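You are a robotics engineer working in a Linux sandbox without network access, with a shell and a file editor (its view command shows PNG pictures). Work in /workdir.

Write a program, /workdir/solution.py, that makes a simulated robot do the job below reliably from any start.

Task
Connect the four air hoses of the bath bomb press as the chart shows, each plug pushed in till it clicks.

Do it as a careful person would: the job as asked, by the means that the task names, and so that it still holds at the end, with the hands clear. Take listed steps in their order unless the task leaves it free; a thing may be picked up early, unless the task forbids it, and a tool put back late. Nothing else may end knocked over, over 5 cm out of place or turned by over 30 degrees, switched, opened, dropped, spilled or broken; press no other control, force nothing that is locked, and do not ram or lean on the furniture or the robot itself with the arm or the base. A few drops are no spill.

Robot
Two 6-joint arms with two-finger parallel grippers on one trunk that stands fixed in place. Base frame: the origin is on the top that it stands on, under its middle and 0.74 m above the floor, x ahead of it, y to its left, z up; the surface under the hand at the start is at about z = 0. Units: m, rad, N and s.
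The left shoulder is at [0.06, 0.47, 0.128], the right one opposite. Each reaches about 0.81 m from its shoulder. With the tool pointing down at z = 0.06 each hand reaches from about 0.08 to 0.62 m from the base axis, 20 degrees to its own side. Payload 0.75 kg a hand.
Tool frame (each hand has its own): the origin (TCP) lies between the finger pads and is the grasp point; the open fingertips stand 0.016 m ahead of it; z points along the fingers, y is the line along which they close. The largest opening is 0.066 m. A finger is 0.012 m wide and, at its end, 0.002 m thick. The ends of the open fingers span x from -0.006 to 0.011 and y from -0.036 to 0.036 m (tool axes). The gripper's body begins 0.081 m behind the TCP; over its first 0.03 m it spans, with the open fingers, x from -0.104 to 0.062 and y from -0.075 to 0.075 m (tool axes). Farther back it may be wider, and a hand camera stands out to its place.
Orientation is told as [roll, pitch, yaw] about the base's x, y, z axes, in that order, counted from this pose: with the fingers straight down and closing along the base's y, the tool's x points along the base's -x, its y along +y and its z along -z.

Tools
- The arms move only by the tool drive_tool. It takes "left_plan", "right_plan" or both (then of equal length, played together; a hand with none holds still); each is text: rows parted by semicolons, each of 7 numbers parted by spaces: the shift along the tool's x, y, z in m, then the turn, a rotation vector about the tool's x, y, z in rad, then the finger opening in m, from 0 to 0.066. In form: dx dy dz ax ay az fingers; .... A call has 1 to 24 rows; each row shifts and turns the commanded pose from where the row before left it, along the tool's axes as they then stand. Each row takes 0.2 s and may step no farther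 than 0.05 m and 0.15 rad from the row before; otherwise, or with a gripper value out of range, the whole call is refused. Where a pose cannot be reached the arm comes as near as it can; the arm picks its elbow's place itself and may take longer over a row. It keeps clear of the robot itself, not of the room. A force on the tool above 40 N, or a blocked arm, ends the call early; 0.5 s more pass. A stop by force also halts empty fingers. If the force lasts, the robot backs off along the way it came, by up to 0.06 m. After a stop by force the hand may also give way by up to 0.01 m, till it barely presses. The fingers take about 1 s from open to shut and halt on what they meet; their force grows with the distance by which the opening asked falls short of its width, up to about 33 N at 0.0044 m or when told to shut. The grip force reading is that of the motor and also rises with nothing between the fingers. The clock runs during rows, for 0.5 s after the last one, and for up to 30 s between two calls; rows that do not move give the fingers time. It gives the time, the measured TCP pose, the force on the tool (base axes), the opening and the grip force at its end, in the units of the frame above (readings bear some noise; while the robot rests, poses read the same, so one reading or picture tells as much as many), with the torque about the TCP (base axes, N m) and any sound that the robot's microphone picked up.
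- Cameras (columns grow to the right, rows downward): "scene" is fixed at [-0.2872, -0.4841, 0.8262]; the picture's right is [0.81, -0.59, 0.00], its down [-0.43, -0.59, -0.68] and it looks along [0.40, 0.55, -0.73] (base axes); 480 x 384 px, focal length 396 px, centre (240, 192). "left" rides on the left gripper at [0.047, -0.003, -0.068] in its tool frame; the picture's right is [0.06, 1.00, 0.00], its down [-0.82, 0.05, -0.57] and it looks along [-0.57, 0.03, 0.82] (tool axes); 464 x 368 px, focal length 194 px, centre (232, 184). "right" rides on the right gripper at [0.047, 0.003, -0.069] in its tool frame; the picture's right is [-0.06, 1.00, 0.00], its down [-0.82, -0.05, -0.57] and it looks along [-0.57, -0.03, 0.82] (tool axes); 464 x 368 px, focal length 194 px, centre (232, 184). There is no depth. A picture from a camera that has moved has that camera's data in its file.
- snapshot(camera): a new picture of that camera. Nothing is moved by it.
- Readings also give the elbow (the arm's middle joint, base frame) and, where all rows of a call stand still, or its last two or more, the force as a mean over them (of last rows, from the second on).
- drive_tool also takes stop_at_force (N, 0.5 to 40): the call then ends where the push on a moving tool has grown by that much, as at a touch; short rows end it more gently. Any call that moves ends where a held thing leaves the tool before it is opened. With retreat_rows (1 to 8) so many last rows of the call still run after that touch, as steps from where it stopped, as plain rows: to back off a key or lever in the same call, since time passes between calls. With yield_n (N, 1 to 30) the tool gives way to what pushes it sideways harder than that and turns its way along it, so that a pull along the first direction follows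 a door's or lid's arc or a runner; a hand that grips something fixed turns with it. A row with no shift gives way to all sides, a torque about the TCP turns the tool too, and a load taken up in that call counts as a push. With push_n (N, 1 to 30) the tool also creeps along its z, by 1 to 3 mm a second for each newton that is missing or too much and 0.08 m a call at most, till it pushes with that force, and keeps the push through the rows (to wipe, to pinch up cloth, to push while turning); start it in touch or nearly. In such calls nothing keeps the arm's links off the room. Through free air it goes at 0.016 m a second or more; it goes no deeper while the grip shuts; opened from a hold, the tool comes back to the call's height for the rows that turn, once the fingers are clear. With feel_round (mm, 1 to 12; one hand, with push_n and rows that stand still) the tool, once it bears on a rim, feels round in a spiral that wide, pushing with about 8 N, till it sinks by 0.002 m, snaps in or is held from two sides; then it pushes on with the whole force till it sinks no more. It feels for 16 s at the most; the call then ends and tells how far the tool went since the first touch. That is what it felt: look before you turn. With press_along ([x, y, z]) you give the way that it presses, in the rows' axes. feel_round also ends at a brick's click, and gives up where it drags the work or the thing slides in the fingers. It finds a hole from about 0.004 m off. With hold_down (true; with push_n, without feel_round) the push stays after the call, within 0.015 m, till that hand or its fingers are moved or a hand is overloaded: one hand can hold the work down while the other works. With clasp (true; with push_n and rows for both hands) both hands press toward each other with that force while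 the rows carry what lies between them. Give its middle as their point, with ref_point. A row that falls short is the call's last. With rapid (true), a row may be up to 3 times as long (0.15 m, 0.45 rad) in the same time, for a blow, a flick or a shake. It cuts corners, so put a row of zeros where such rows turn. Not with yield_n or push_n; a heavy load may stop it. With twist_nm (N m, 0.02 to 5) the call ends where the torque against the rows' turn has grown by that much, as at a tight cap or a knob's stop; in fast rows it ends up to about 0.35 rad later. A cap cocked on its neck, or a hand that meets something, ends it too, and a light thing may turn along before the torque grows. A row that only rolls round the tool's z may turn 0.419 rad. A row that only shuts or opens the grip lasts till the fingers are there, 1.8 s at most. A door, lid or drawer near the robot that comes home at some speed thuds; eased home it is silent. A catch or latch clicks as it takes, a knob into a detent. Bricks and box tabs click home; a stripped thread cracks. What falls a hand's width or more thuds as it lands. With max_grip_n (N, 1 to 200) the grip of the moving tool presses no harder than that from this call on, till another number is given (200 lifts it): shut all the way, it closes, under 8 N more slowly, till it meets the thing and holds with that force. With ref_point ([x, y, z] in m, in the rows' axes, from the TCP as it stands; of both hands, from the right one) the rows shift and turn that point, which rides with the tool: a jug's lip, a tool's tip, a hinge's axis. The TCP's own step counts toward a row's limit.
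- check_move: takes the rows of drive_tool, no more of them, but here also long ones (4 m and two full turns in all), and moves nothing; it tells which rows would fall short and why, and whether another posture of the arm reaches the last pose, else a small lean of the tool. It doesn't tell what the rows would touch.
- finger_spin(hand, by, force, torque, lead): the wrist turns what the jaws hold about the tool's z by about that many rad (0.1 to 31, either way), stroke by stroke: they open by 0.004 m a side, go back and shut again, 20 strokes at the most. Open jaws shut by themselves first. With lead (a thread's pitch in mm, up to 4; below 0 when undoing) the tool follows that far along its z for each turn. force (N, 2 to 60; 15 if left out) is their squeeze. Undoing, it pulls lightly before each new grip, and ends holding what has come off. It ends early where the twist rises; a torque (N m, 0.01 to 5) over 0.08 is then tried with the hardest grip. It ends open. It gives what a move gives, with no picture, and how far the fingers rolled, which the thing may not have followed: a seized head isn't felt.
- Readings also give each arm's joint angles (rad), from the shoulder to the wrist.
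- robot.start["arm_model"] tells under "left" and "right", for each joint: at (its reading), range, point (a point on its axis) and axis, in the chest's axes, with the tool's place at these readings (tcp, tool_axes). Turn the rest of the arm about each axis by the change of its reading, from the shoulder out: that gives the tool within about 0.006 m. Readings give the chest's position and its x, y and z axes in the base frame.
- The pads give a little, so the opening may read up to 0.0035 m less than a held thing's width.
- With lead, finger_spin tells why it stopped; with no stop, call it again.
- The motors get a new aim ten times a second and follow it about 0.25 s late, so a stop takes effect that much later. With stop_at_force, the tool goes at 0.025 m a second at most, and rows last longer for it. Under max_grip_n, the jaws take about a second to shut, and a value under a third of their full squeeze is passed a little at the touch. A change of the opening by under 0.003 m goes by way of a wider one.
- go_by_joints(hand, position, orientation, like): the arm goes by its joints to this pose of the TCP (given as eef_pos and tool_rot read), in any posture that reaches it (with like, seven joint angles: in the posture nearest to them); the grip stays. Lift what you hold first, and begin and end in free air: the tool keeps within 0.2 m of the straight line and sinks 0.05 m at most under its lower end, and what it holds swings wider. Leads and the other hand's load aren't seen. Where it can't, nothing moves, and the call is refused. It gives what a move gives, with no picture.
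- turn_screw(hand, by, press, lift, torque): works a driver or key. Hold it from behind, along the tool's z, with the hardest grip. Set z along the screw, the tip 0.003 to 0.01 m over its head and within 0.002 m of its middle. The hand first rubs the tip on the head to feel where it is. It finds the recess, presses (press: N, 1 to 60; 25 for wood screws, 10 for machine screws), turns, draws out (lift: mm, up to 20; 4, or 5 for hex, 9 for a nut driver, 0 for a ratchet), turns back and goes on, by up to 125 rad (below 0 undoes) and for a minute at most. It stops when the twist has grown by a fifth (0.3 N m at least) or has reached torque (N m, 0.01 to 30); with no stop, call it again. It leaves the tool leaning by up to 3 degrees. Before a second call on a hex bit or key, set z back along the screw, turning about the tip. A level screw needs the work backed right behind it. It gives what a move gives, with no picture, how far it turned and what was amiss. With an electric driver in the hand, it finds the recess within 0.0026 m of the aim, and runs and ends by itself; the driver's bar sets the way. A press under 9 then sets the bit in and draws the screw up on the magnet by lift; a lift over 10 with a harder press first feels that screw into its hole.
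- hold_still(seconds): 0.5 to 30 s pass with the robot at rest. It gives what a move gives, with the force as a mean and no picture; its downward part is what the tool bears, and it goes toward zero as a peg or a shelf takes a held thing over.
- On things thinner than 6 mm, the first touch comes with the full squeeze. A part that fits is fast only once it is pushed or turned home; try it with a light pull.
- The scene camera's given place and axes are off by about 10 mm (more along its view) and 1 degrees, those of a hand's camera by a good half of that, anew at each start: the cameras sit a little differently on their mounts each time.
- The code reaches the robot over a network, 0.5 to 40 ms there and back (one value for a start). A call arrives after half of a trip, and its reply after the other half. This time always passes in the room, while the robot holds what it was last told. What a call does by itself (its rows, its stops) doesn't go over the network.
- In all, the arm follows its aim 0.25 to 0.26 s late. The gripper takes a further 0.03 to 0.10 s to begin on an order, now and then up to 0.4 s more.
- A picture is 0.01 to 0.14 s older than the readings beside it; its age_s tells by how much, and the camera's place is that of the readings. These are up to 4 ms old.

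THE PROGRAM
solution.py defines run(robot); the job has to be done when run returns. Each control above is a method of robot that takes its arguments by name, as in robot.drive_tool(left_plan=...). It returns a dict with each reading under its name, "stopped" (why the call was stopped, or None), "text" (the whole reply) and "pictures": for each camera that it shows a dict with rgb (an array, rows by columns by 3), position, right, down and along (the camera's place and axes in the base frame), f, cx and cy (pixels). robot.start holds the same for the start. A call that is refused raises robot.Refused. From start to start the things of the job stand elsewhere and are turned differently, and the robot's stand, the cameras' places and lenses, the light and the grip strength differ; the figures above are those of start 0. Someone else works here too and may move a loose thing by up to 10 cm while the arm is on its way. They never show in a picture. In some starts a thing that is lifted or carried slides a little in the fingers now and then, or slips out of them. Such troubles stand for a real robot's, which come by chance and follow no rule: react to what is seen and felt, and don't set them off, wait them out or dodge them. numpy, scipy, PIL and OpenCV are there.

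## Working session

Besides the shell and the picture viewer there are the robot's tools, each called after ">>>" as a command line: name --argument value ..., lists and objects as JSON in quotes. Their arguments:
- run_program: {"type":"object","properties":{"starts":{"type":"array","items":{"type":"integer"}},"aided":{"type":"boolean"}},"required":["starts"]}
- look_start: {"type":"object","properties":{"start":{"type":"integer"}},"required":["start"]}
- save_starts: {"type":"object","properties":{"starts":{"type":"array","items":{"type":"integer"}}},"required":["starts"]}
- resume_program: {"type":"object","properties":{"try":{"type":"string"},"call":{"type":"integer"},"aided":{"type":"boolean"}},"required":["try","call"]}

Start 0 reads:
t: 0.0
left_eef_pos: [0.3036, 0.1817, 0.2901]
left_tool_rot: [0.014, 0.012, -0.003]
left_contact_force: [-0.2, 0.4, -0.7]
left_wrist_torque: [-0.02, 0.0, 0.02]
left_finger_gap: 0.066
left_grip_force: 0.1
left_joint angles: [0.869, 0.101, 0.0, 1.237, 0.0, 1.824, 0.864]
left_elbow: [0.118, 0.402, 0.4209]
right_eef_pos: [0.3285, -0.1254, 0.2656]
right_tool_rot: [-0.021, 0.014, 0.009]
right_contact_force: [0.5, -0.3, 0.6]
right_wrist_torque: [0.03, 0.04, -0.01]
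right_finger_gap: 0.066
right_grip_force: 0.0
right_joint angles: [0.909, 0.318, 0.0, 1.016, 0.0, 1.834, 0.901]
right_elbow: [0.152, -0.351, 0.3937]
chest position: [0.0, -0.0001, 0.1281]
chest axes: [[1.0, 0.0004, 0.0], [-0.0004, 1.0, 0.0], [0.0, 0.0, 1.0]]
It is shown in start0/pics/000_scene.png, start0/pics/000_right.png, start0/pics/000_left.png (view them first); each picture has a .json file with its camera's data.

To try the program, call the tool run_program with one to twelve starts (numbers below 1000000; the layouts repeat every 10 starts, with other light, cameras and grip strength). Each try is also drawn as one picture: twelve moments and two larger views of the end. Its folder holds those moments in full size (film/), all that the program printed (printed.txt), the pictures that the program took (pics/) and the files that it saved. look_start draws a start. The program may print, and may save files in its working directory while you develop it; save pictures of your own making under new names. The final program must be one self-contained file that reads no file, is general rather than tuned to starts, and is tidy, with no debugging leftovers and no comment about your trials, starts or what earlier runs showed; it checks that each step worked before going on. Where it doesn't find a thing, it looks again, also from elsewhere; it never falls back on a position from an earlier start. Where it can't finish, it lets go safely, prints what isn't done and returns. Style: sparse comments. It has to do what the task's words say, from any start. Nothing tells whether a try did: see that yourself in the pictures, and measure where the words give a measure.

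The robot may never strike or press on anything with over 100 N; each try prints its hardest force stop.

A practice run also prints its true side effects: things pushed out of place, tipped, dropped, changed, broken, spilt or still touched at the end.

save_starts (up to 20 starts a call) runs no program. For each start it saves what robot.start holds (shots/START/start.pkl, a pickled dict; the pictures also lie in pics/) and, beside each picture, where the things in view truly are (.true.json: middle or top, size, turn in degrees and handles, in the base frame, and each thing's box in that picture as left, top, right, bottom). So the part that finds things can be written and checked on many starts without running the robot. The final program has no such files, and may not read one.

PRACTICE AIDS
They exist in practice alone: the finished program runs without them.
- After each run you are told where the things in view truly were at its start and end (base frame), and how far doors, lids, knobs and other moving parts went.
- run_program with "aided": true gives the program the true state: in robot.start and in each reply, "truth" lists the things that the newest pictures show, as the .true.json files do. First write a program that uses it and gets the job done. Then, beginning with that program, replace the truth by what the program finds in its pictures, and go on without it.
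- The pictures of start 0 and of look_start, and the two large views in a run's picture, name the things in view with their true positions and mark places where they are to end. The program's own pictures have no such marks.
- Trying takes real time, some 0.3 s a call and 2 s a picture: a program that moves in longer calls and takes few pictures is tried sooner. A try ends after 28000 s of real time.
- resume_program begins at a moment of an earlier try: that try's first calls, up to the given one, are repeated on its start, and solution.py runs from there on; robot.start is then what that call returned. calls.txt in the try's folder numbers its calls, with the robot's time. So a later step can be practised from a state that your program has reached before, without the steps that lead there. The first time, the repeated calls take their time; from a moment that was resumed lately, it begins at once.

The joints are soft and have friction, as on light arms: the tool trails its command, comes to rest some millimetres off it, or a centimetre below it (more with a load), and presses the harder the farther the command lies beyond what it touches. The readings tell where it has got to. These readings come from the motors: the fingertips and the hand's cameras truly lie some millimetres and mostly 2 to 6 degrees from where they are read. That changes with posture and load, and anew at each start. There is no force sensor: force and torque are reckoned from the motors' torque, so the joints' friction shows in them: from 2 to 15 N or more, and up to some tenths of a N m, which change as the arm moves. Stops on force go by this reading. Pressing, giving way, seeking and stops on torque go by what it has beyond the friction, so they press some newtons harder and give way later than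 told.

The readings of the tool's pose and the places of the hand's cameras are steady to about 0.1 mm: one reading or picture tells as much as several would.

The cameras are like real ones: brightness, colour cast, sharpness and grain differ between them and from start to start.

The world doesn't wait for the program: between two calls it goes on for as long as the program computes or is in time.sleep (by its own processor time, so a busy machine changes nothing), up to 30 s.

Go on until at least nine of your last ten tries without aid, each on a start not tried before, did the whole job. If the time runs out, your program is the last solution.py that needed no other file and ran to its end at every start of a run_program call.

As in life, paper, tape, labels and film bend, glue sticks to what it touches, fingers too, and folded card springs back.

```bash
cd /workdir; ls -laR . | head -50; cat start0/pics/*.json; nproc; free -g; python3 -c "import numpy, scipy, cv2, PIL; print(numpy.__version__, scipy.__version__, cv2.__version__, PIL.__version__)"; pip list 2>/dev/null
```

```text
.:
total 16
drwxr-xr-x  4 agent agent 4096 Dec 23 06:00 .
drwxr-xr-x 22 root  root  4096 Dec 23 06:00 ..
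drwxr-xr-x  2 agent agent 4096 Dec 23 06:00 pics
drwxr-xr-x  3 agent agent 4096 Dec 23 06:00 start0

./pics:
total 8
drwxr-xr-x 2 agent agent 4096 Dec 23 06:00 .
drwxr-xr-x 4 agent agent 4096 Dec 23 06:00 ..

./start0:
total 12
drwxr-xr-x 3 agent agent 4096 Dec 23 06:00 .
drwxr-xr-x 4 agent agent 4096 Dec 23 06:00 ..
drwxr-xr-x 2 agent agent 4096 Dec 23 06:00 pics

./start0/pics:
total 752
drwxr-xr-x 2 agent agent   4096 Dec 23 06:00 .
drwxr-xr-x 3 agent agent   4096 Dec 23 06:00 ..
-rw-r--r-- 1 agent agent    198 Jan  1  1970 000_left.json
-rw-r--r-- 1 agent agent 224482 Jan  1  1970 000_left.png
-rw-r--r-- 1 agent agent    201 Jan  1  1970 000_right.json
-rw-r--r-- 1 agent agent 198778 Jan  1  1970 000_right.png
-rw-r--r-- 1 agent agent    199 Jan  1  1970 000_scene.json
-rw-r--r-- 1 agent agent 323042 Jan  1  1970 000_scene.png
{"position": [0.2575, 0.1794, 0.3592], "right": [-0.0569, 0.9982, 0.0163], "down": [0.8232, 0.0377, 0.5664], "along": [0.5648, 0.0456, -0.8239], "f": 194.4, "cx": 232.0, "cy": 184.0, "age_s": 0.029}{"position": [0.2824, -0.1218, 0.3342], "right": [0.0501, 0.9985, -0.0204], "down": [0.8244, -0.0297, 0.5651], "along": [0.5637, -0.0451, -0.8247], "f": 194.4, "cx": 232.0, "cy": 184.0, "age_s": 0.024}{"position": [-0.2872, -0.4841, 0.8262], "right": [0.8075, -0.5898, 0.0], "down": [-0.4316, -0.5909, -0.6816], "along": [0.402, 0.5504, -0.7317], "f": 396.2, "cx": 240.0, "cy": 192.0, "age_s": 0.044}2
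               total        used        free      shared  buff/cache   available
Mem:               3           0           3           0           0           3
Swap:              0           0           0
2.3.5 1.16.1 4.12.0 12.3.0
```

View /workdir/start0/pics/000_scene.png

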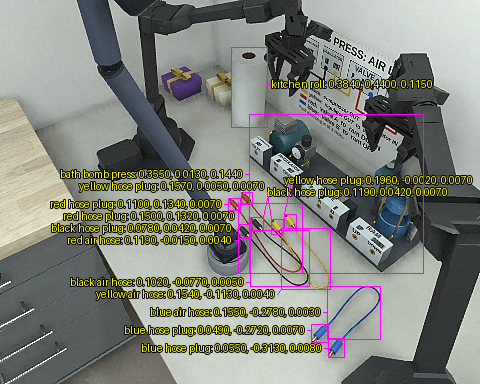

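View /workdir/start0/pics/000_right.png

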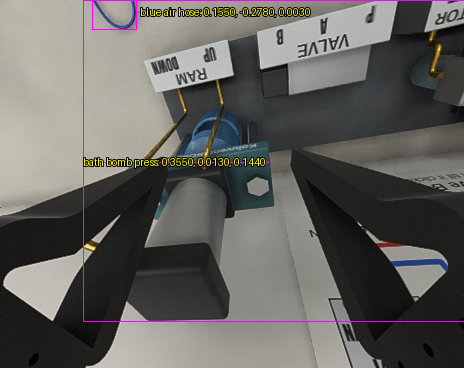

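View /workdir/start0/pics/000_left.png

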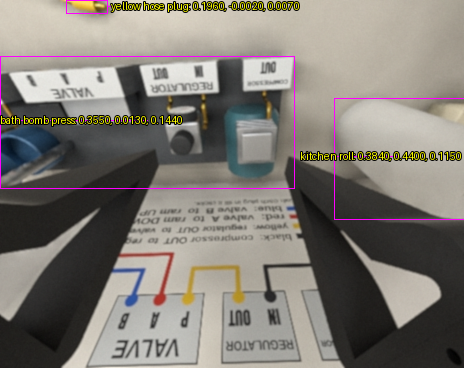

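>>> save_starts --starts '[0,1,2,3,4,5,6,7,8,9,10,11,12,13,14,15,16,17,18,19]'

```text
shots/0: start.pkl, pics/000_scene.true.json, pics/000_right.true.json, pics/000_left.true.json
shots/1: start.pkl, pics/000_scene.true.json, pics/000_right.true.json, pics/000_left.true.json
shots/2: start.pkl, pics/000_scene.true.json, pics/000_right.true.json, pics/000_left.true.json
shots/3: start.pkl, pics/000_scene.true.json, pics/000_right.true.json, pics/000_left.true.json
shots/4: start.pkl, pics/000_scene.true.json, pics/000_right.true.json, pics/000_left.true.json
shots/5: start.pkl, pics/000_scene.true.json, pics/000_right.true.json, pics/000_left.true.json
shots/6: start.pkl, pics/000_scene.true.json, pics/000_right.true.json, pics/000_left.true.json
shots/7: start.pkl, pics/000_scene.true.json, pics/000_right.true.json, pics/000_left.true.json
shots/8: start.pkl, pics/000_scene.true.json, pics/000_right.true.json, pics/000_left.true.json
shots/9: start.pkl, pics/000_scene.true.json, pics/000_right.true.json, pics/000_left.true.json
shots/10: start.pkl, pics/000_scene.true.json, pics/000_right.true.json, pics/000_left.true.json
shots/11: start.pkl, pics/000_scene.true.json, pics/000_right.true.json, pics/000_left.true.json
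shots/12: start.pkl, pics/000_scene.true.json, pics/000_right.true.json, pics/000_left.true.json
shots/13: start.pkl, pics/000_scene.true.json, pics/000_right.true.json, pics/000_left.true.json
shots/14: start.pkl, pics/000_scene.true.json, pics/000_right.true.json, pics/000_left.true.json
shots/15: start.pkl, pics/000_scene.true.json, pics/000_right.true.json, pics/000_left.true.json
shots/16: start.pkl, pics/000_scene.true.json, pics/000_right.true.json, pics/000_left.true.json
shots/17: start.pkl, pics/000_scene.true.json, pics/000_right.true.json, pics/000_left.true.json
shots/18: start.pkl, pics/000_scene.true.json, pics/000_right.true.json, pics/000_left.true.json
shots/19: start.pkl, pics/000_scene.true.json, pics/000_right.true.json, pics/000_left.true.json
```

>>> look_start --start 1

```text
t: 0.0
left_eef_pos: [0.3096, 0.1708, 0.2671]
left_tool_rot: [0.014, 0.012, -0.004]
left_contact_force: [-0.9, 1.2, -0.3]
left_wrist_torque: [0.02, 0.0, -0.04]
left_finger_gap: 0.066
left_grip_force: 0.1
left_joint angles: [0.874, 0.127, 0.0, 1.281, 0.002, 1.754, 0.869]
left_elbow: [0.1219, 0.3951, 0.4178]
right_eef_pos: [0.2716, -0.0953, 0.2866]
right_tool_rot: [-0.017, 0.011, 0.007]
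right_contact_force: [0.2, -0.4, 1.0]
right_wrist_torque: [-0.04, 0.0, 0.01]
right_finger_gap: 0.066
right_grip_force: 0.0
right_joint angles: [1.056, 0.311, 0.0, 0.953, 0.002, 1.899, 1.047]
right_elbow: [0.133, -0.341, 0.3948]
chest position: [-0.0, 0.0, 0.1279]
chest axes: [[1.0, 0.0, 0.0], [0.0, 1.0, 0.0], [0.0, 0.0, 1.0]]
pictures: runs/002_start1/pics/000_scene.png, runs/002_start1/pics/000_right.png, runs/002_start1/pics/000_left.png
```

```bash
cd /workdir; ls shots/0 shots/0/pics; cat shots/0/pics/000_scene.true.json; echo; python3 -c "
import pickle
s=pickle.load(open('shots/0/start.pkl','rb'))
for k,v in s.items():
    if k=='pictures':
        for c,p in v.items(): print(c,{a:(b if a!='rgb' else b.shape) for a,b in p.items()})
    else: print(k,repr(v))
"
```

```text
shots/0:
pics
start.pkl

shots/0/pics:
000_left.json
000_left.png
000_left.true.json
000_right.json
000_right.png
000_right.true.json
000_scene.json
000_scene.png
000_scene.true.json
{"time_s": 0.0, "things": [{"name": "black air hose", "centre": [0.102, -0.077, 0.005], "corners": [[0.079, 0.019, 0.007], [0.087, -0.156, 0.005], [0.122, -0.155, 0.008], [0.119, 0.019, 0.007]], "top_z": 0.009, "box": [250, 230, 309, 286]}, {"name": "black hose plug", "centre": [0.078, 0.042, 0.007], "size": [0.015, 0.015, 0.05], "yaw": 1.0, "tilt": 90, "foot_top_z": [-0.003, 0.018], "box": [238, 224, 251, 238]}, {"name": "black hose plug", "centre": [0.119, 0.042, 0.007], "size": [0.015, 0.015, 0.05], "yaw": 0.0, "tilt": 90, "foot_top_z": [-0.003, 0.018], "box": [250, 217, 263, 231]}, {"name": "yellow air hose", "centre": [0.154, -0.113, 0.004], "corners": [[0.122, -0.186, 0.004], [0.156, -0.193, 0.002], [0.193, -0.024, 0.007], [0.153, -0.018, 0.007]], "top_z": 0.007, "box": [281, 228, 330, 289]}, {"name": "yellow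 hose plug", "centre": [0.157, 0.005, 0.007], "size": [0.015, 0.015, 0.05], "yaw": -8.0, "tilt": 90, "foot_top_z": [-0.001, 0.016], "box": [271, 219, 283, 234]}, {"name": "yellow hose plug", "centre": [0.196, -0.002, 0.007], "size": [0.015, 0.015, 0.05], "yaw": -8.0, "tilt": 90, "foot_top_z": [-0.001, 0.016], "box": [284, 214, 296, 228]}, {"name": "red air hose", "centre": [0.119, -0.015, 0.004], "corners": [[0.094, -0.119, 0.01], [0.128, -0.124, 0.005], [0.149, 0.11, 0.007], [0.109, 0.111, 0.007]], "top_z": 0.01, "box": [238, 203, 302, 273]}, {"name": "red hose plug", "centre": [0.11, 0.134, 0.007], "size": [0.015, 0.015, 0.05], "yaw": -2.0, "tilt": 90, "foot_top_z": [-0.001, 0.016], "box": [228, 198, 240, 210]}, {"name": "red hose plug", "centre": [0.15, 0.132, 0.007], "size": [0.015, 0.015, 0.05], "yaw": -2.0, "tilt": 90, "foot_top_z": [-0.001, 0.016], "box": [241, 192, 252, 204]}, {"name": "blue air hose", "centre": [0.155, -0.278, 0.003], "corners": [[0.072, -0.269, 0.007], [0.077, -0.309, 0.008], [0.222, -0.287, 0.002], [0.221, -0.255, 0.002]], "top_z": 0.008, "box": [327, 286, 380, 339]}, {"name": "blue hose plug", "centre": [0.055, -0.313, 0.008], "size": [0.015, 0.015, 0.05], "yaw": 102.0, "tilt": 90, "foot_top_z": [-0.003, 0.018], "box": [328, 338, 344, 357]}, {"name": "blue hose plug", "centre": [0.049, -0.272, 0.007], "size": [0.015, 0.015, 0.05], "yaw": 98.0, "tilt": 90, "foot_top_z": [-0.003, 0.018], "box": [311, 324, 328, 342]}, {"name": "bath bomb press", "centre": [0.355, 0.013, 0.144], "size": [0.52, 0.175, 0.288], "yaw": -89.0, "tilt": 0, "foot_top_z": [0.0, 0.288], "box": [249, 114, 423, 273]}, {"name": "kitchen roll", "centre": [0.384, 0.44, 0.115], "size": [0.112, 0.112, 0.23], "yaw": 110.0, "tilt": 0, "foot_top_z": [0.0, 0.23], "box": [231, 47, 267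, 127]}]}
stopped None
text 't: 0.0\nleft_eef_pos: [0.3036, 0.1817, 0.2901]\nleft_tool_rot: [0.014, 0.012, -0.003]\nleft_contact_force: [-0.2, 0.4, -0.7]\nleft_wrist_torque: [-0.02, 0.0, 0.02]\nleft_finger_gap: 0.066\nleft_grip_force: 0.1\nleft_joint angles: [0.869, 0.101, 0.0, 1.237, 0.0, 1.824, 0.864]\nleft_elbow: [0.118, 0.402, 0.4209]\nright_eef_pos: [0.3285, -0.1254, 0.2656]\nright_tool_rot: [-0.021, 0.014, 0.009]\nright_contact_force: [0.5, -0.3, 0.6]\nright_wrist_torque: [0.03, 0.04, -0.01]\nright_finger_gap: 0.066\nright_grip_force: 0.0\nright_joint angles: [0.909, 0.318, 0.0, 1.016, 0.0, 1.834, 0.901]\nright_elbow: [0.152, -0.351, 0.3937]\nchest position: [0.0, -0.0001, 0.1281]\nchest axes: [[1.0, 0.0004, 0.0], [-0.0004, 1.0, 0.0], [0.0, 0.0, 1.0]]'
t 0.0
left_eef_pos [0.3036, 0.1817, 0.2901]
left_tool_rot [0.014, 0.012, -0.003]
left_contact_force [-0.2, 0.4, -0.7]
left_wrist_torque [-0.02, 0.0, 0.02]
left_finger_gap 0.066
left_grip_force 0.1
left_joint angles [0.869, 0.101, 0.0, 1.237, 0.0, 1.824, 0.864]
left_elbow [0.118, 0.402, 0.4209]
right_eef_pos [0.3285, -0.1254, 0.2656]
right_tool_rot [-0.021, 0.014, 0.009]
right_contact_force [0.5, -0.3, 0.6]
right_wrist_torque [0.03, 0.04, -0.01]
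right_finger_gap 0.066
right_grip_force 0.0
right_joint angles [0.909, 0.318, 0.0, 1.016, 0.0, 1.834, 0.901]
right_elbow [0.152, -0.351, 0.3937]
chest position [0.0, -0.0001, 0.1281]
chest axes [[1.0, 0.0004, 0.0], [-0.0004, 1.0, 0.0], [0.0, 0.0, 1.0]]
scene {'position': array([-0.2872, -0.4841,  0.8262]), 'right': array([ 0.8075, -0.5898,  0.    ]), 'down': array([-0.4316, -0.5909, -0.6816]), 'along': array([ 0.402 ,  0.5504, -0.7317]), 'f': 396.2, 'cx': 240.0, 'cy': 192.0, 'age_s': 0.044, 'rgb': (384, 480, 3)}
right {'position': array([ 0.2824, -0.1218,  0.3342]), 'right': array([ 0.0501,  0.9985, -0.0204]), 'down': array([ 0.8244, -0.0297,  0.5651]), 'along': array([ 0.5637, -0.0451, -0.8247]), 'f': 194.4, 'cx': 232.0, 'cy': 184.0, 'age_s': 0.024, 'rgb': (368, 464, 3)}
left {'position': array([0.2575, 0.1794, 0.3592]), 'right': array([-0.0569,  0.9982,  0.0163]), 'down': array([0.8232, 0.0377, 0.5664]), 'along': array([ 0.5648,  0.0456, -0.8239]), 'f': 194.4, 'cx': 232.0, 'cy': 184.0, 'age_s': 0.029, 'rgb': (368, 464, 3)}
arm_model {'left': {'at': [0.86865, 0.10088, 0.0, 1.23726, 0.00087, 1.82352, 0.86394], 'range': [[-3.05433, 3.05433], [-1.81514, 1.22173], [0.0, 0.0], [0.03491, 3.10669], [-3.05433, 3.05433], [-1.8326, 2.19911], [-3.05433, 3.05433]], 'point': [[0.06, 0.47, -0.048], [0.06, 0.47, 0.0], [0.06, 0.47, 0.0], [0.1178, 0.4017, 0.2925], [0.2435, 0.2531, 0.3386], [0.3063, 0.1788, 0.3617], [0.3049, 0.1804, 0.257]], 'axis': [[0.0, 0.0, -1.0], [0.7634, 0.6459, 0.0], [0.0, 0.0, 0.0], [0.7634, 0.6459, 0.0], [-0.6285, 0.7429, -0.2306], [0.7635, 0.6458, -0.0008], [0.0135, -0.0148, 0.9998]], 'slides': [False, False, False, False, False, False, False], 'tcp': [0.3037, 0.1818, 0.162], 'tool_axes': [[-0.9999, 0.004, 0.0128], [0.0042, 0.9999, 0.0148], [-0.0128, 0.0148, -0.9998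]]}, 'right': {'at': [0.90914, 0.3173, 0.0, 1.01508, -0.00052, 1.83452, 0.89972], 'range': [[-3.05433, 3.05433], [-1.81514, 1.22173], [0.0, 0.0], [0.03491, 3.10669], [-3.05433, 3.05433], [-1.8326, 2.19911], [-3.05433, 3.05433]], 'point': [[0.06, -0.47, -0.048], [0.06, -0.47, 0.0], [0.06, -0.47, 0.0], [0.1523, -0.3515, 0.2665], [0.2717, -0.1982, 0.3137], [0.3314, -0.1215, 0.3374], [0.3298, -0.1237, 0.2327]], 'axis': [[0.0, 0.0, 1.0], [-0.789, 0.6144, 0.0], [0.0, 0.0, 0.0], [-0.789, 0.6144, 0.0], [0.597, 0.7667, 0.2363], [-0.7889, 0.6145, -0.0005], [-0.0151, -0.0202, -0.9997]], 'slides': [False, False, False, False, False, False, False], 'tcp': [0.3284, -0.1256, 0.1377], 'tool_axes': [[-0.9999, -0.0084, 0.0145], [-0.0086, 0.9998, -0.0201], [-0.0143, -0.0202, -0.9997]]}}
```

```bash
cd /workdir; mkdir -p dev; cat > dev/mont.py <<'E'
import sys,cv2,numpy as np
def mont(files,out,cols,scale=1.0):
    ims=[cv2.imread(f) if isinstance(f,str) else f for f in files]
    ims=[cv2.resize(i,None,fx=scale,fy=scale,interpolation=cv2.INTER_CUBIC) for i in ims]
    h=max(i.shape[0] for i in ims);w=max(i.shape[1] for i in ims)
    rows=(len(ims)+cols-1)//cols
    M=np.zeros((rows*h,cols*w,3),np.uint8)
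    for k,i in enumerate(ims):
        M[k//cols*h:k//cols*h+i.shape[0],k%cols*w:k%cols*w+i.shape[1]]=i
    cv2.imwrite(out,M)
if __name__=='__main__':
    mont(sys.argv[4:],sys.argv[1],int(sys.argv[2]),float(sys.argv[3]))
E
python3 dev/mont.py dev/a.png 3 1.3 shots/{0,1,2,3,4,5}/pics/000_scene.png; python3 dev/mont.py dev/b.png 2 1.7 shots/{6,7,8,9}/pics/000_scene.png
```

```text
(no output)
```

View /workdir/dev/a.png

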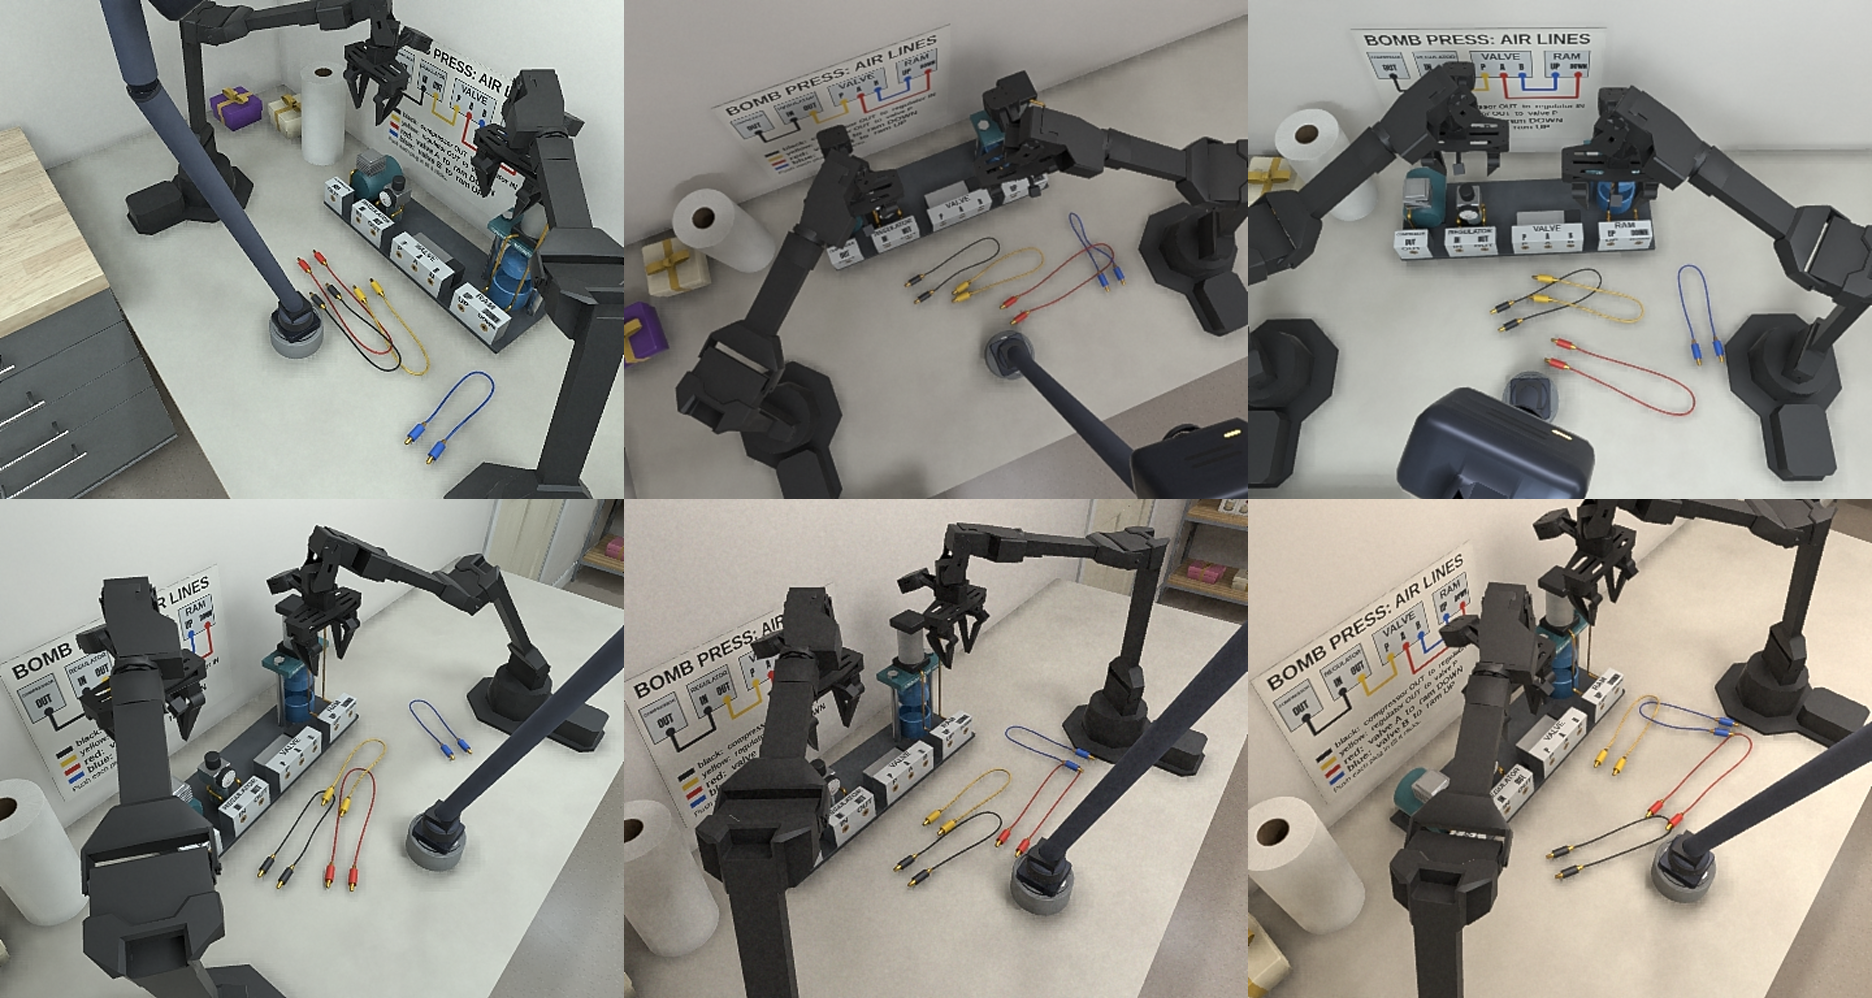

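View /workdir/dev/b.png

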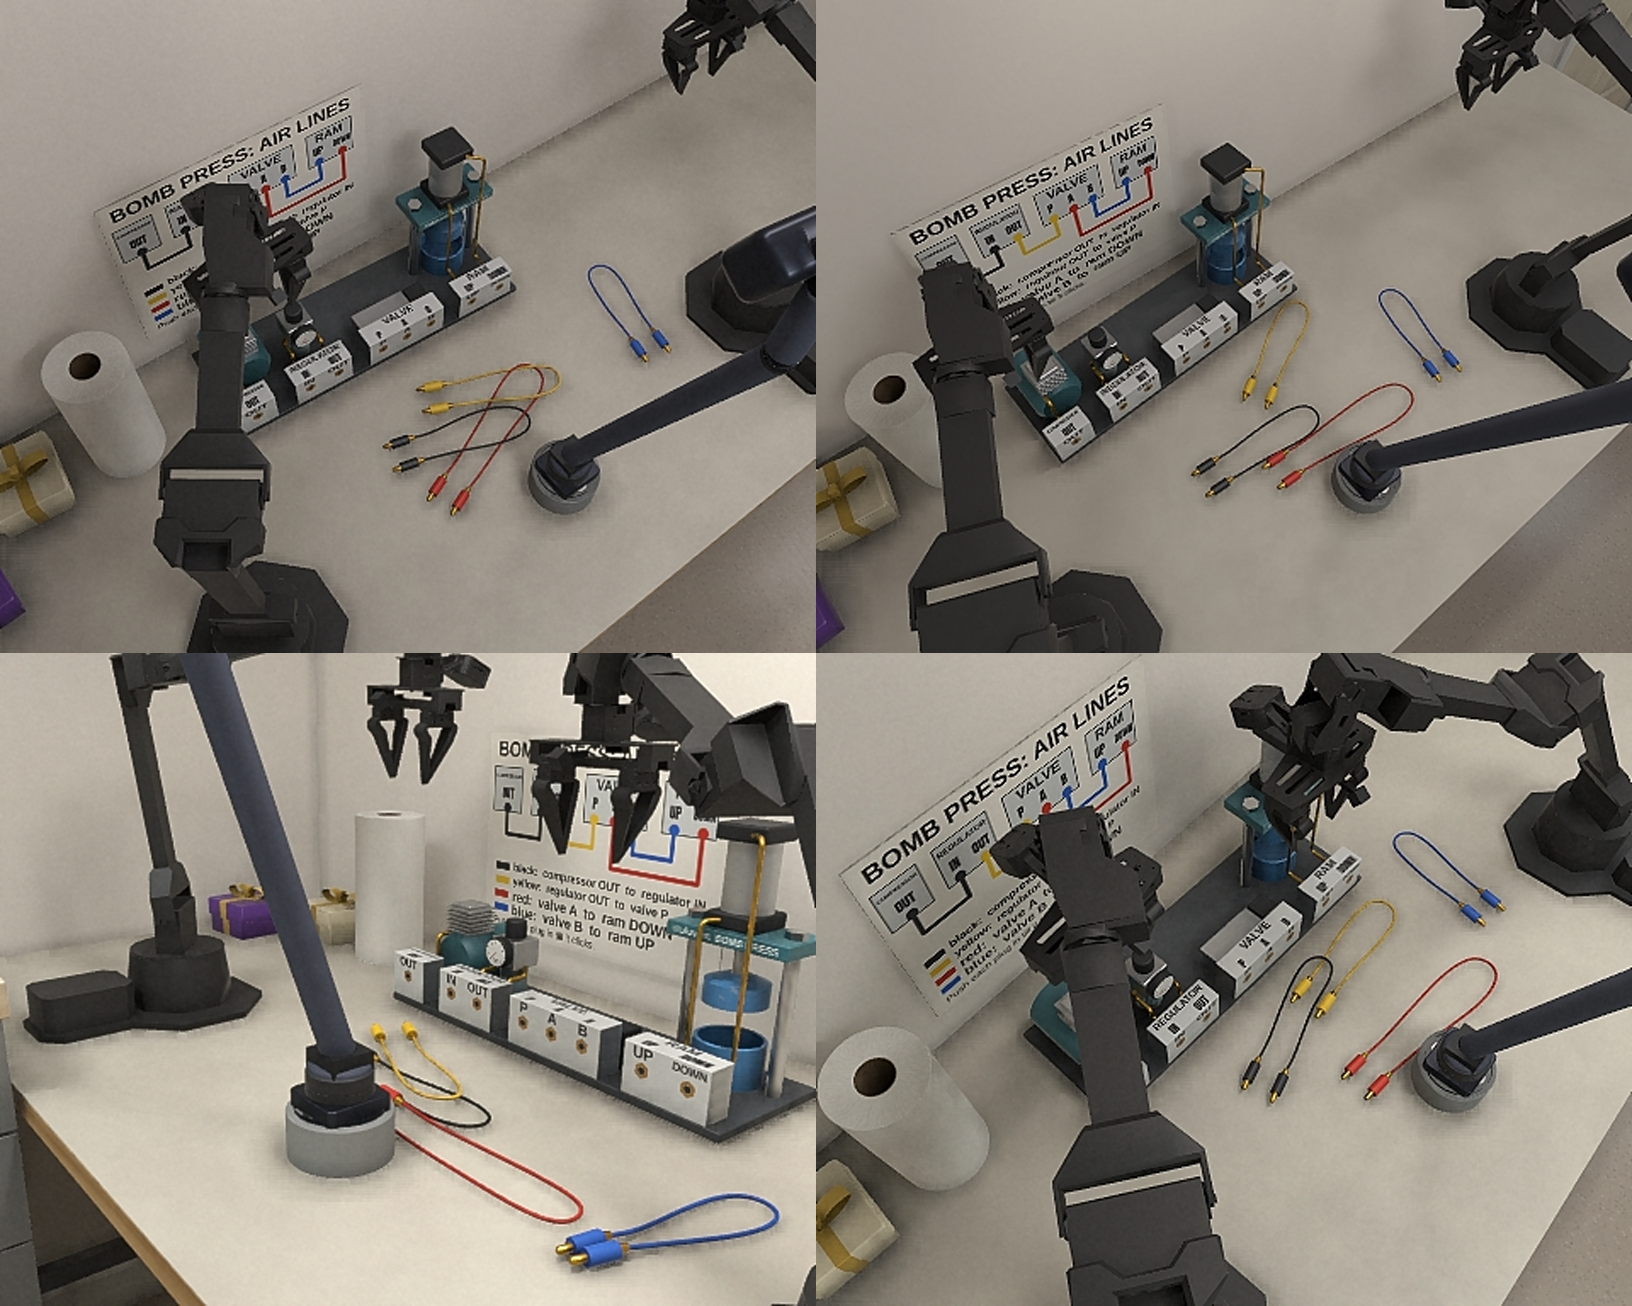

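```bash
cd /workdir; python3 dev/mont.py dev/a.png 4 1.0 shots/{10,11,12,13,14,15,16,17,18,19}/pics/000_scene.png; python3 - <<'E'
import json,pickle
for s in range(20):
    T=json.load(open(f'shots/{s}/pics/000_scene.true.json'))['things']
    st=pickle.load(open(f'shots/{s}/start.pkl','rb'))
    print('start',s,st['left_eef_pos'],st['right_eef_pos'],st['chest position'],st['pictures']['scene']['position'],st['pictures']['scene']['f'],st['pictures']['left']['f'],st['pictures']['right']['f'], st['arm_model']['left']['point'][1])
    if s<12:
      for t in T:
        if 'plug' in t['name'] or 'press' in t['name']: print('   ',t['name'][:6],t['centre'],t['yaw'],t['tilt'],end=';')
      print()
    else:
      print([ (t['centre'],t['yaw']) for t in T if 'press' in t['name']])
E
```

```text
start 0 [0.3036, 0.1817, 0.2901] [0.3285, -0.1254, 0.2656] [0.0, -0.0001, 0.1281] [-0.2872 -0.4841  0.8262] 396.2 194.4 194.4 [0.06, 0.47, 0.0]
    black  [0.078, 0.042, 0.007] 1.0 90;    black  [0.119, 0.042, 0.007] 0.0 90;    yellow [0.157, 0.005, 0.007] -8.0 90;    yellow [0.196, -0.002, 0.007] -8.0 90;    red ho [0.11, 0.134, 0.007] -2.0 90;    red ho [0.15, 0.132, 0.007] -2.0 90;    blue h [0.055, -0.313, 0.008] 102.0 90;    blue h [0.049, -0.272, 0.007] 98.0 90;    bath b [0.355, 0.013, 0.144] -89.0 0;
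start 1 [0.3096, 0.1708, 0.2671] [0.2716, -0.0953, 0.2866] [-0.0, 0.0, 0.1279] [0.0331 0.1443 1.0588] 372.9 194.4 194.4 [0.06, 0.47, 0.0]
    black  [0.183, 0.12, 0.007] 10.0 90;    black  [0.225, 0.125, 0.007] 9.0 90;    yellow [0.151, 0.042, 0.007] 1.0 90;    yellow [0.171, 0.035, 0.007] 13.0 90;    red ho [0.062, -0.056, 0.007] 11.0 90;    red ho [0.102, -0.049, 0.007] 11.0 90;    blue h [0.066, -0.299, 0.007] 91.0 90;    blue h [0.066, -0.26, 0.008] 88.0 89;    bath b [0.398, 0.017, 0.144] -90.0 0;
start 2 [0.3386, 0.1023, 0.2658] [0.2574, -0.13, 0.3006] [-0.0001, -0.0001, 0.128] [-0.1364 -0.0544  1.0173] 410.4 194.4 194.4 [0.06, 0.47, 0.0]
    black  [0.145, 0.042, 0.007] 26.0 90;    black  [0.181, 0.06, 0.007] 26.0 90;    yellow [0.199, -0.016, 0.007] -8.0 90;    yellow [0.241, -0.024, 0.007] -8.0 90;    red ho [0.07, -0.047, 0.007] -19.0 90;    red ho [0.108, -0.06, 0.007] -19.0 90;    blue h [0.094, -0.354, 0.007] 99.0 90;    blue h [0.089, -0.312, 0.007] 97.0 90;    bath b [0.38, 0.011, 0.144] -88.0 0;
start 3 [0.2813, 0.3104, 0.3227] [0.2857, -0.0297, 0.2651] [-0.0001, -0.0003, 0.1279] [-0.1734  0.5668  0.7973] 402.1 194.4 194.4 [0.06, 0.47, 0.0]
    black  [0.162, 0.221, 0.007] 11.0 90;    black  [0.202, 0.226, 0.007] 12.0 90;    yellow [0.177, 0.033, 0.008] 20.0 90;    yellow [0.219, 0.034, 0.009] 1.0 82;    red ho [0.072, 0.148, 0.007] 32.0 90;    red ho [0.106, 0.169, 0.007] 32.0 90;    blue h [0.082, -0.266, 0.007] 64.0 90;    blue h [0.102, -0.228, 0.007] 63.0 90;    bath b [0.379, 0.07, 0.144] -86.0 0;
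start 4 [0.3342, 0.1144, 0.2656] [0.3025, -0.1832, 0.267] [0.0, 0.0, 0.1279] [-0.1618  0.5124  0.7588] 397.9 194.4 194.4 [0.06, 0.47, 0.0]
    black  [0.176, 0.103, 0.007] -13.0 90;    black  [0.215, 0.093, 0.007] -14.0 90;    yellow [0.201, -0.015, 0.008] 1.0 94;    yellow [0.238, -0.019, 0.007] -7.0 90;    red ho [0.064, -0.056, 0.007] 1.0 90;    red ho [0.104, -0.055, 0.007] 1.0 90;    blue h [0.079, -0.356, 0.007] 90.0 90;    blue h [0.081, -0.307, 0.008] 85.0 89;    bath b [0.407, -0.022, 0.144] -94.0 0;
start 5 [0.2824, 0.0619, 0.2657] [0.3073, -0.1746, 0.3022] [-0.0001, -0.0002, 0.1281] [-0.0813  0.4436  0.8664] 424.3 194.4 194.4 [0.06, 0.47, 0.0]
    black  [0.152, 0.114, 0.007] -29.0 90;    black  [0.186, 0.094, 0.007] -29.0 90;    yellow [0.207, -0.122, 0.007] 9.0 90;    yellow [0.247, -0.116, 0.007] 9.0 90;    red ho [0.059, -0.079, 0.011] 0.0 96;    red ho [0.102, -0.082, 0.008] -7.0 90;    blue h [0.093, -0.349, 0.007] 108.0 90;    blue h [0.088, -0.318, 0.007] 115.0 90;    bath b [0.387, -0.033, 0.144] -89.0 0;
start 6 [0.3071, 0.2848, 0.3356] [0.3005, -0.4705, 0.3243] [0.0002, -0.0001, 0.128] [-0.3135  0.515   1.2515] 527.5 194.4 194.4 [0.06, 0.47, 0.0]
    black  [0.155, 0.169, 0.007] -15.0 90;    black  [0.193, 0.159, 0.007] -15.0 90;    yellow [0.204, 0.076, 0.007] -22.0 90;    yellow [0.241, 0.061, 0.007] -22.0 90;    red ho [0.063, 0.142, 0.007] 22.0 90;    red ho [0.101, 0.156, 0.007] 21.0 90;    blue h [0.091, -0.296, 0.007] 80.0 90;    blue h [0.1, -0.254, 0.007] 78.0 90;    bath b [0.411, 0.084, 0.144] -93.0 0;
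start 7 [0.3217, 0.364, 0.268] [0.3002, -0.47, 0.3238] [-0.0001, -0.0, 0.1279] [-0.1276  0.3816  0.9723] 374.9 194.4 194.4 [0.06, 0.47, 0.0]
    black  [0.129, 0.185, 0.007] -3.0 90;    black  [0.169, 0.183, 0.007] -3.0 90;    yellow [0.2, 0.021, 0.007] 31.0 90;    yellow [0.235, 0.041, 0.007] 30.0 90;    red ho [0.071, 0.089, 0.007] -2.0 90;    red ho [0.11, 0.087, 0.007] -2.0 90;    blue h [0.062, -0.273, 0.007] 81.0 90;    blue h [0.071, -0.231, 0.007] 79.0 90;    bath b [0.412, 0.104, 0.144] -87.0 0;
start 8 [0.3062, 0.2858, 0.3175] [0.2849, -0.0378, 0.2655] [0.0001, 0.0, 0.1281] [-0.4028 -0.5907  0.393 ] 511.6 194.4 194.4 [0.06, 0.47, 0.0]
    yellow [0.197, 0.205, 0.007] -26.0 90;    yellow [0.233, 0.188, 0.007] -26.0 90;    red ho [0.099, 0.057, 0.007] 1.0 90;    blue h [0.055, -0.257, 0.007] 73.0 90;    blue h [0.057, -0.241, 0.007] 78.0 90;    bath b [0.38, 0.045, 0.144] -92.0 0;
start 9 [0.3293, 0.2574, 0.2678] [0.2883, -0.0334, 0.2653] [0.0002, 0.0, 0.1281] [-0.0128  0.4885  0.9346] 450.9 194.4 194.4 [0.06, 0.47, 0.0]
    black  [0.163, 0.157, 0.007] 15.0 90;    black  [0.201, 0.167, 0.007] 15.0 90;    yellow [0.187, 0.021, 0.007] 5.0 90;    yellow [0.227, 0.024, 0.007] 4.0 90;    red ho [0.064, 0.074, 0.007] -5.0 90;    red ho [0.104, 0.071, 0.007] -5.0 90;    blue h [0.102, -0.284, 0.007] 81.0 90;    blue h [0.11, -0.242, 0.007] 79.0 90;    bath b [0.371, 0.067, 0.144] -92.0 0;
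start 10 [0.2942, 0.1968, 0.2672] [0.2836, -0.0499, 0.2655] [-0.0002, -0.0001, 0.1283] [-0.8182 -1.4919  1.423 ] 527.5 194.4 194.4 [0.06, 0.47, 0.0]
    yellow [0.196, -0.002, 0.007] -8.0 90;    blue h [0.055, -0.313, 0.008] 102.0 90;    blue h [0.049, -0.272, 0.007] 98.0 90;    bath b [0.36, 0.017, 0.144] -88.0 0;
start 11 [0.3076, 0.1747, 0.2665] [0.2781, -0.0724, 0.2655] [0.0001, -0.0001, 0.1278] [-0.38   -0.6699  1.071 ] 527.5 194.4 194.4 [0.06, 0.47, 0.0]
    black  [0.183, 0.12, 0.007] 10.0 90;    black  [0.225, 0.125, 0.007] 9.0 90;    yellow [0.151, 0.042, 0.007] 1.0 90;    yellow [0.171, 0.035, 0.007] 13.0 90;    red ho [0.062, -0.056, 0.007] 11.0 90;    red ho [0.102, -0.049, 0.007] 11.0 90;    blue h [0.066, -0.299, 0.007] 91.0 90;    blue h [0.066, -0.26, 0.008] 88.0 89;    bath b [0.398, 0.017, 0.144] -90.0 0;
start 12 [0.2811, 0.0663, 0.2657] [0.3063, -0.1752, 0.2668] [0.0001, 0.0, 0.128] [-0.0895  0.369   0.9138] 401.6 194.4 194.4 [0.06, 0.47, 0.0]
[([0.38, 0.011, 0.144], -88.0)]
start 13 [0.2679, 0.232, 0.3275] [0.2838, -0.0442, 0.2648] [-0.0001, -0.0002, 0.1279] [-0.1463  0.4599  0.8973] 413.4 194.4 194.4 [0.06, 0.47, 0.0]
[([0.379, 0.07, 0.144], -86.0)]
start 14 [0.2732, 0.0948, 0.2868] [0.311, -0.1674, 0.2666] [-0.0002, 0.0, 0.128] [ 0.0228 -0.2254  1.0612] 357.5 194.4 194.4 [0.06, 0.47, 0.0]
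[([0.407, -0.022, 0.144], -94.0)]
start 15 [0.3326, 0.1204, 0.266] [0.2931, -0.1978, 0.2668] [-0.0001, 0.0001, 0.128] [-0.0879  0.4078  0.89  ] 428.7 194.4 194.4 [0.06, 0.47, 0.0]
[([0.387, -0.033, 0.144], -89.0)]
start 16 [0.3187, 0.3172, 0.3114] [0.2848, -0.04, 0.265] [0.0001, -0.0001, 0.1279] [-0.4069  0.6201  1.104 ] 527.5 194.4 194.4 [0.06, 0.47, 0.0]
[([0.411, 0.084, 0.144], -93.0)]
start 17 [0.4133, 0.3867, 0.2671] [0.2999, -0.4697, 0.324] [-0.0002, -0.0001, 0.1281] [-0.3031 -0.6164  0.7312] 391.8 194.4 194.4 [0.06, 0.47, 0.0]
[([0.412, 0.104, 0.144], -87.0)]
start 18 [0.324, 0.265, 0.2668] [0.3005, -0.4707, 0.3243] [-0.0001, 0.0001, 0.128] [-0.4099 -0.6996  1.1741] 527.5 194.4 194.4 [0.06, 0.47, 0.0]
[([0.38, 0.045, 0.144], -92.0)]
start 19 [0.4076, 0.434, 0.2673] [0.3002, -0.4706, 0.3238] [0.0, 0.0001, 0.1279] [-0.3019  0.5372  0.7414] 432.4 194.4 194.4 [0.06, 0.47, 0.0]
[]
```

View /workdir/dev/a.png

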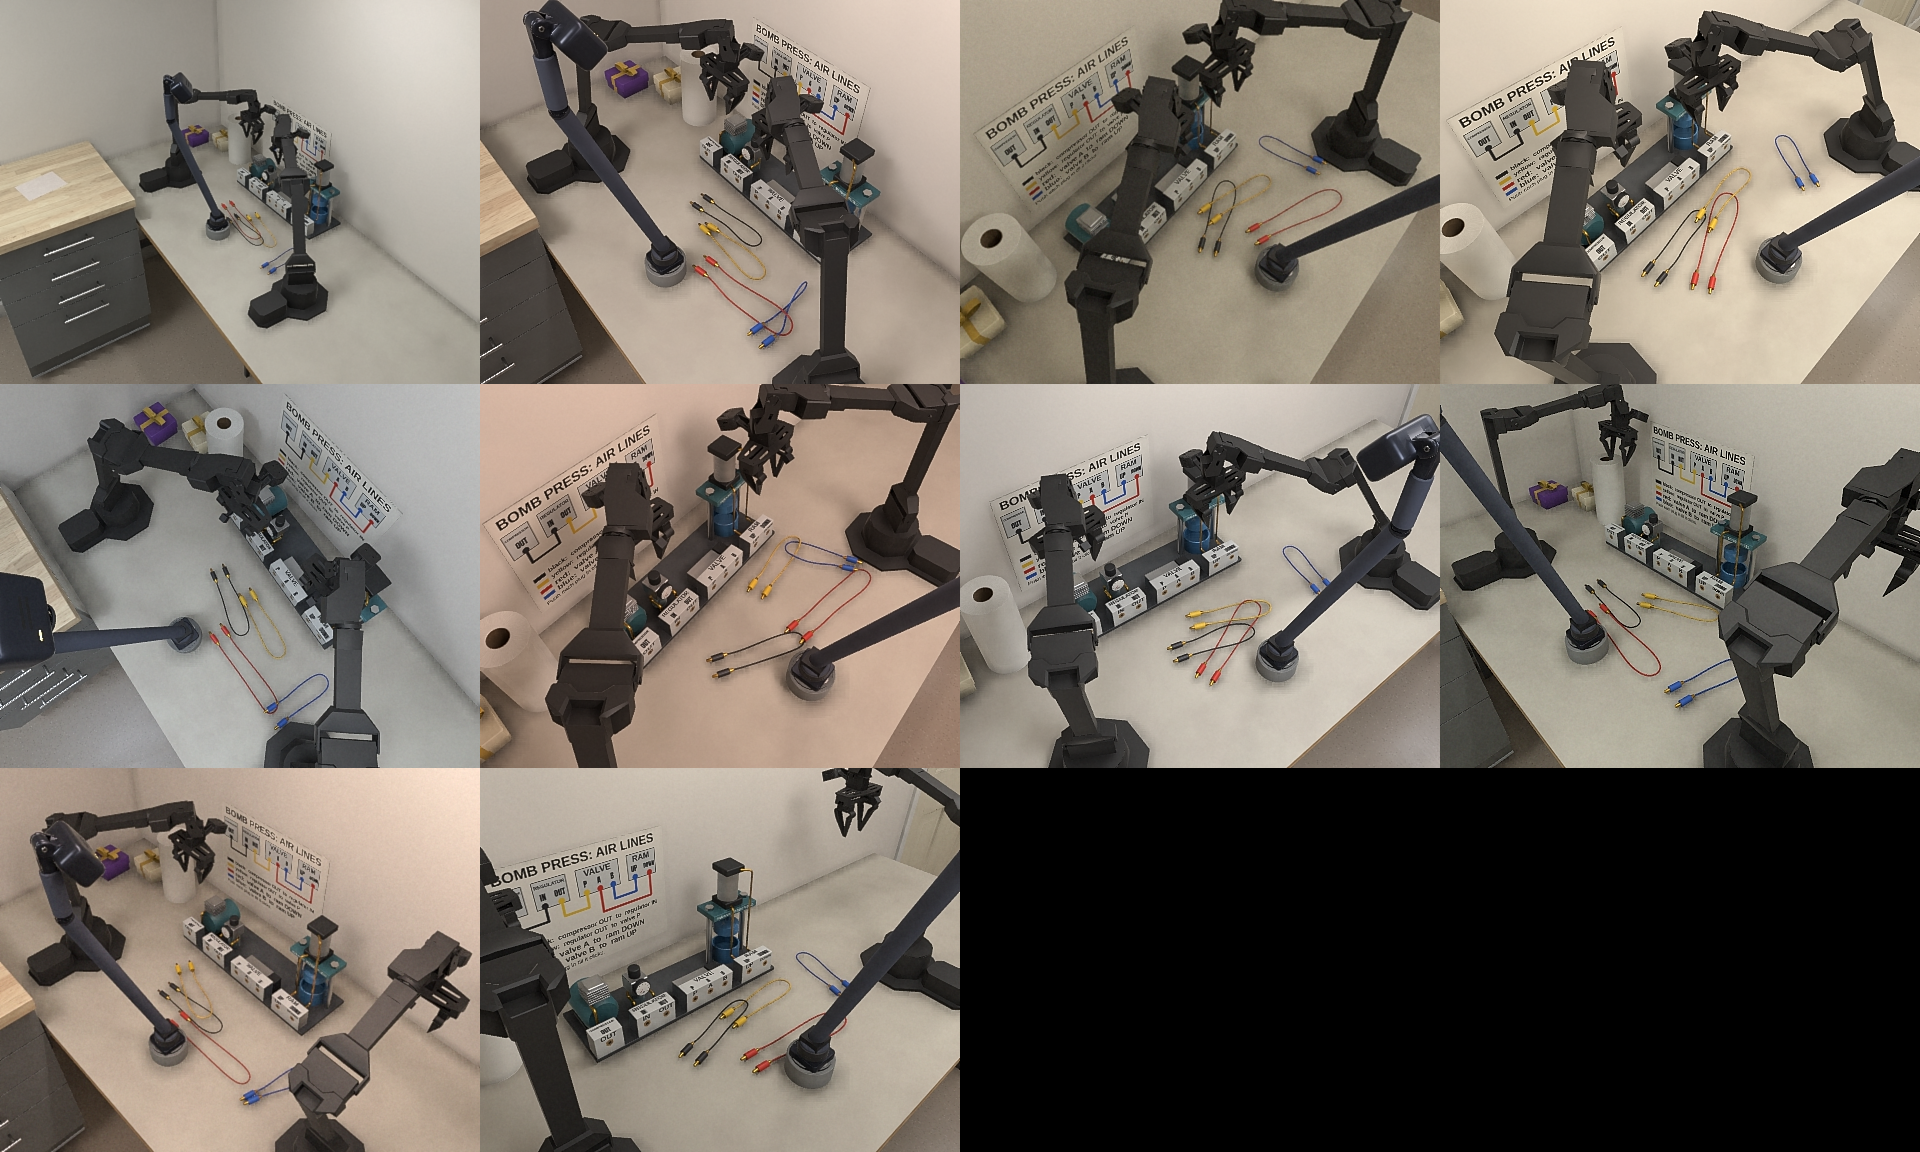

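```bash
cd /workdir; cat > dev/lib0.py <<'E'
import numpy as np, pickle
from scipy.spatial.transform import Rotation as Rot
R0=np.diag([-1.,1,-1])
def rpy2R(r): return Rot.from_euler('xyz',r).as_matrix()@R0
def R2rpy(R): return Rot.from_matrix(R@R0).as_euler('xyz')
def ori(yaw,tilt,roll=0): return rpy2R([np.radians(roll),-np.radians(tilt),np.radians(yaw)])
LOG=[]
class Bot:
    def __init__(s,robot):
        s.r=robot; s.last=robot.start
        s.cmd={h:s.pose(h) for h in('left','right')}
        s.gap={h:robot.start[h+'_finger_gap'] for h in('left','right')}
    def pose(s,h): return np.array(s.last[h+'_eef_pos']),rpy2R(s.last[h+'_tool_rot'])
    def rows(s,h,p,R,gap=None,step=.04,ast=.13,n=None):
        p0,Ra=s.cmd[h]; p=np.array(p,float)
        rv=Rot.from_matrix(Ra.T@R).as_rotvec()
        n=n or max(1,int(np.ceil(max(np.linalg.norm(p-p0)/step,np.linalg.norm(rv)/ast))))
        if gap is not None: s.gap[h]=gap
        out=[];Rc=Ra
        for i in range(n):
            d=Rc.T@(p-p0)/n
            out.append(' '.join('%.6f'%v for v in[*d,*(rv/n),s.gap[h]]))
            Rc=Rc@Rot.from_rotvec(rv/n).as_matrix()
        s.cmd[h]=(p,R)
        return out
    def move(s,h,p,R,gap=None,step=.04,n=None,say=True,**kw):
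        rows=s.rows(h,p,R,gap,step,n=n)
        for i in range(0,len(rows),24):
            s.last=s.r.drive_tool(**{h+'_plan':';'.join(rows[i:i+24])},**kw)
        q,Rq=s.pose(h)
        if say: print(h,'cmd',np.round(p,4),'err mm',np.round((q-p)*1e3,1),'deg',np.round(np.degrees(Rot.from_matrix(Rq@R.T).as_rotvec()),1),'F',s.last[h+'_contact_force'],'gap',s.last[h+'_finger_gap'],'t',s.last['t'],s.last['stopped'],list(s.last.get('pictures',{})))
        return s.last
    def snap(s,c,tag=''):
        r=s.r.snapshot(camera=c)
        LOG.append((tag,c,r,s.last))
        return r
    def save(s): pickle.dump(LOG,open('log.pkl','wb'))
E
cat dev/lib0.py > solution.py; cat >> solution.py <<'E'
def run(robot):
    b=Bot(robot)
    print(robot.start.keys()); print(robot.start.get('truth'))
    r=b.move('right',[.25,-.3,.28],ori(0,0)); print(r['text']); print(r.keys())
    for i in range(2): b.move('right',[.25,-.3,.28],ori(0,0))
    b.move('left',[.2,.15,.22],ori(0,-20)); r=b.snap('left'); print(r.keys(), r['text'])
    b.move('left',[.17,.2,.12],ori(0,20)); b.snap('left')
    b.move('left',[.22,.2,.06],ori(0,30)); b.snap('left')
    b.move('left',[.22,.14,.05],ori(0,30)); b.snap('left')
    b.move('left',[.235,.14,.045],ori(0,30),gap=0.015); b.snap('left')
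    b.move('left',[.2,.14,.1],ori(0,30),gap=.066)
    b.move('left',[.135,.134,.06],ori(90,20)); b.snap('left')
    b.move('left',[.2,.3,.2],ori(0,0)); 
    b.move('right',[.17,-.2,.2],ori(0,0)); b.snap('right')
    b.move('right',[.2,-.18,.1],ori(0,30)); b.snap('right')
    b.move('right',[.22,-.18,.05],ori(0,30)); b.snap('right')
    b.move('right',[.18,-.18,.15],ori(0,30)); b.snap('scene')
    b.save()
E
```

```text
(no output)
```

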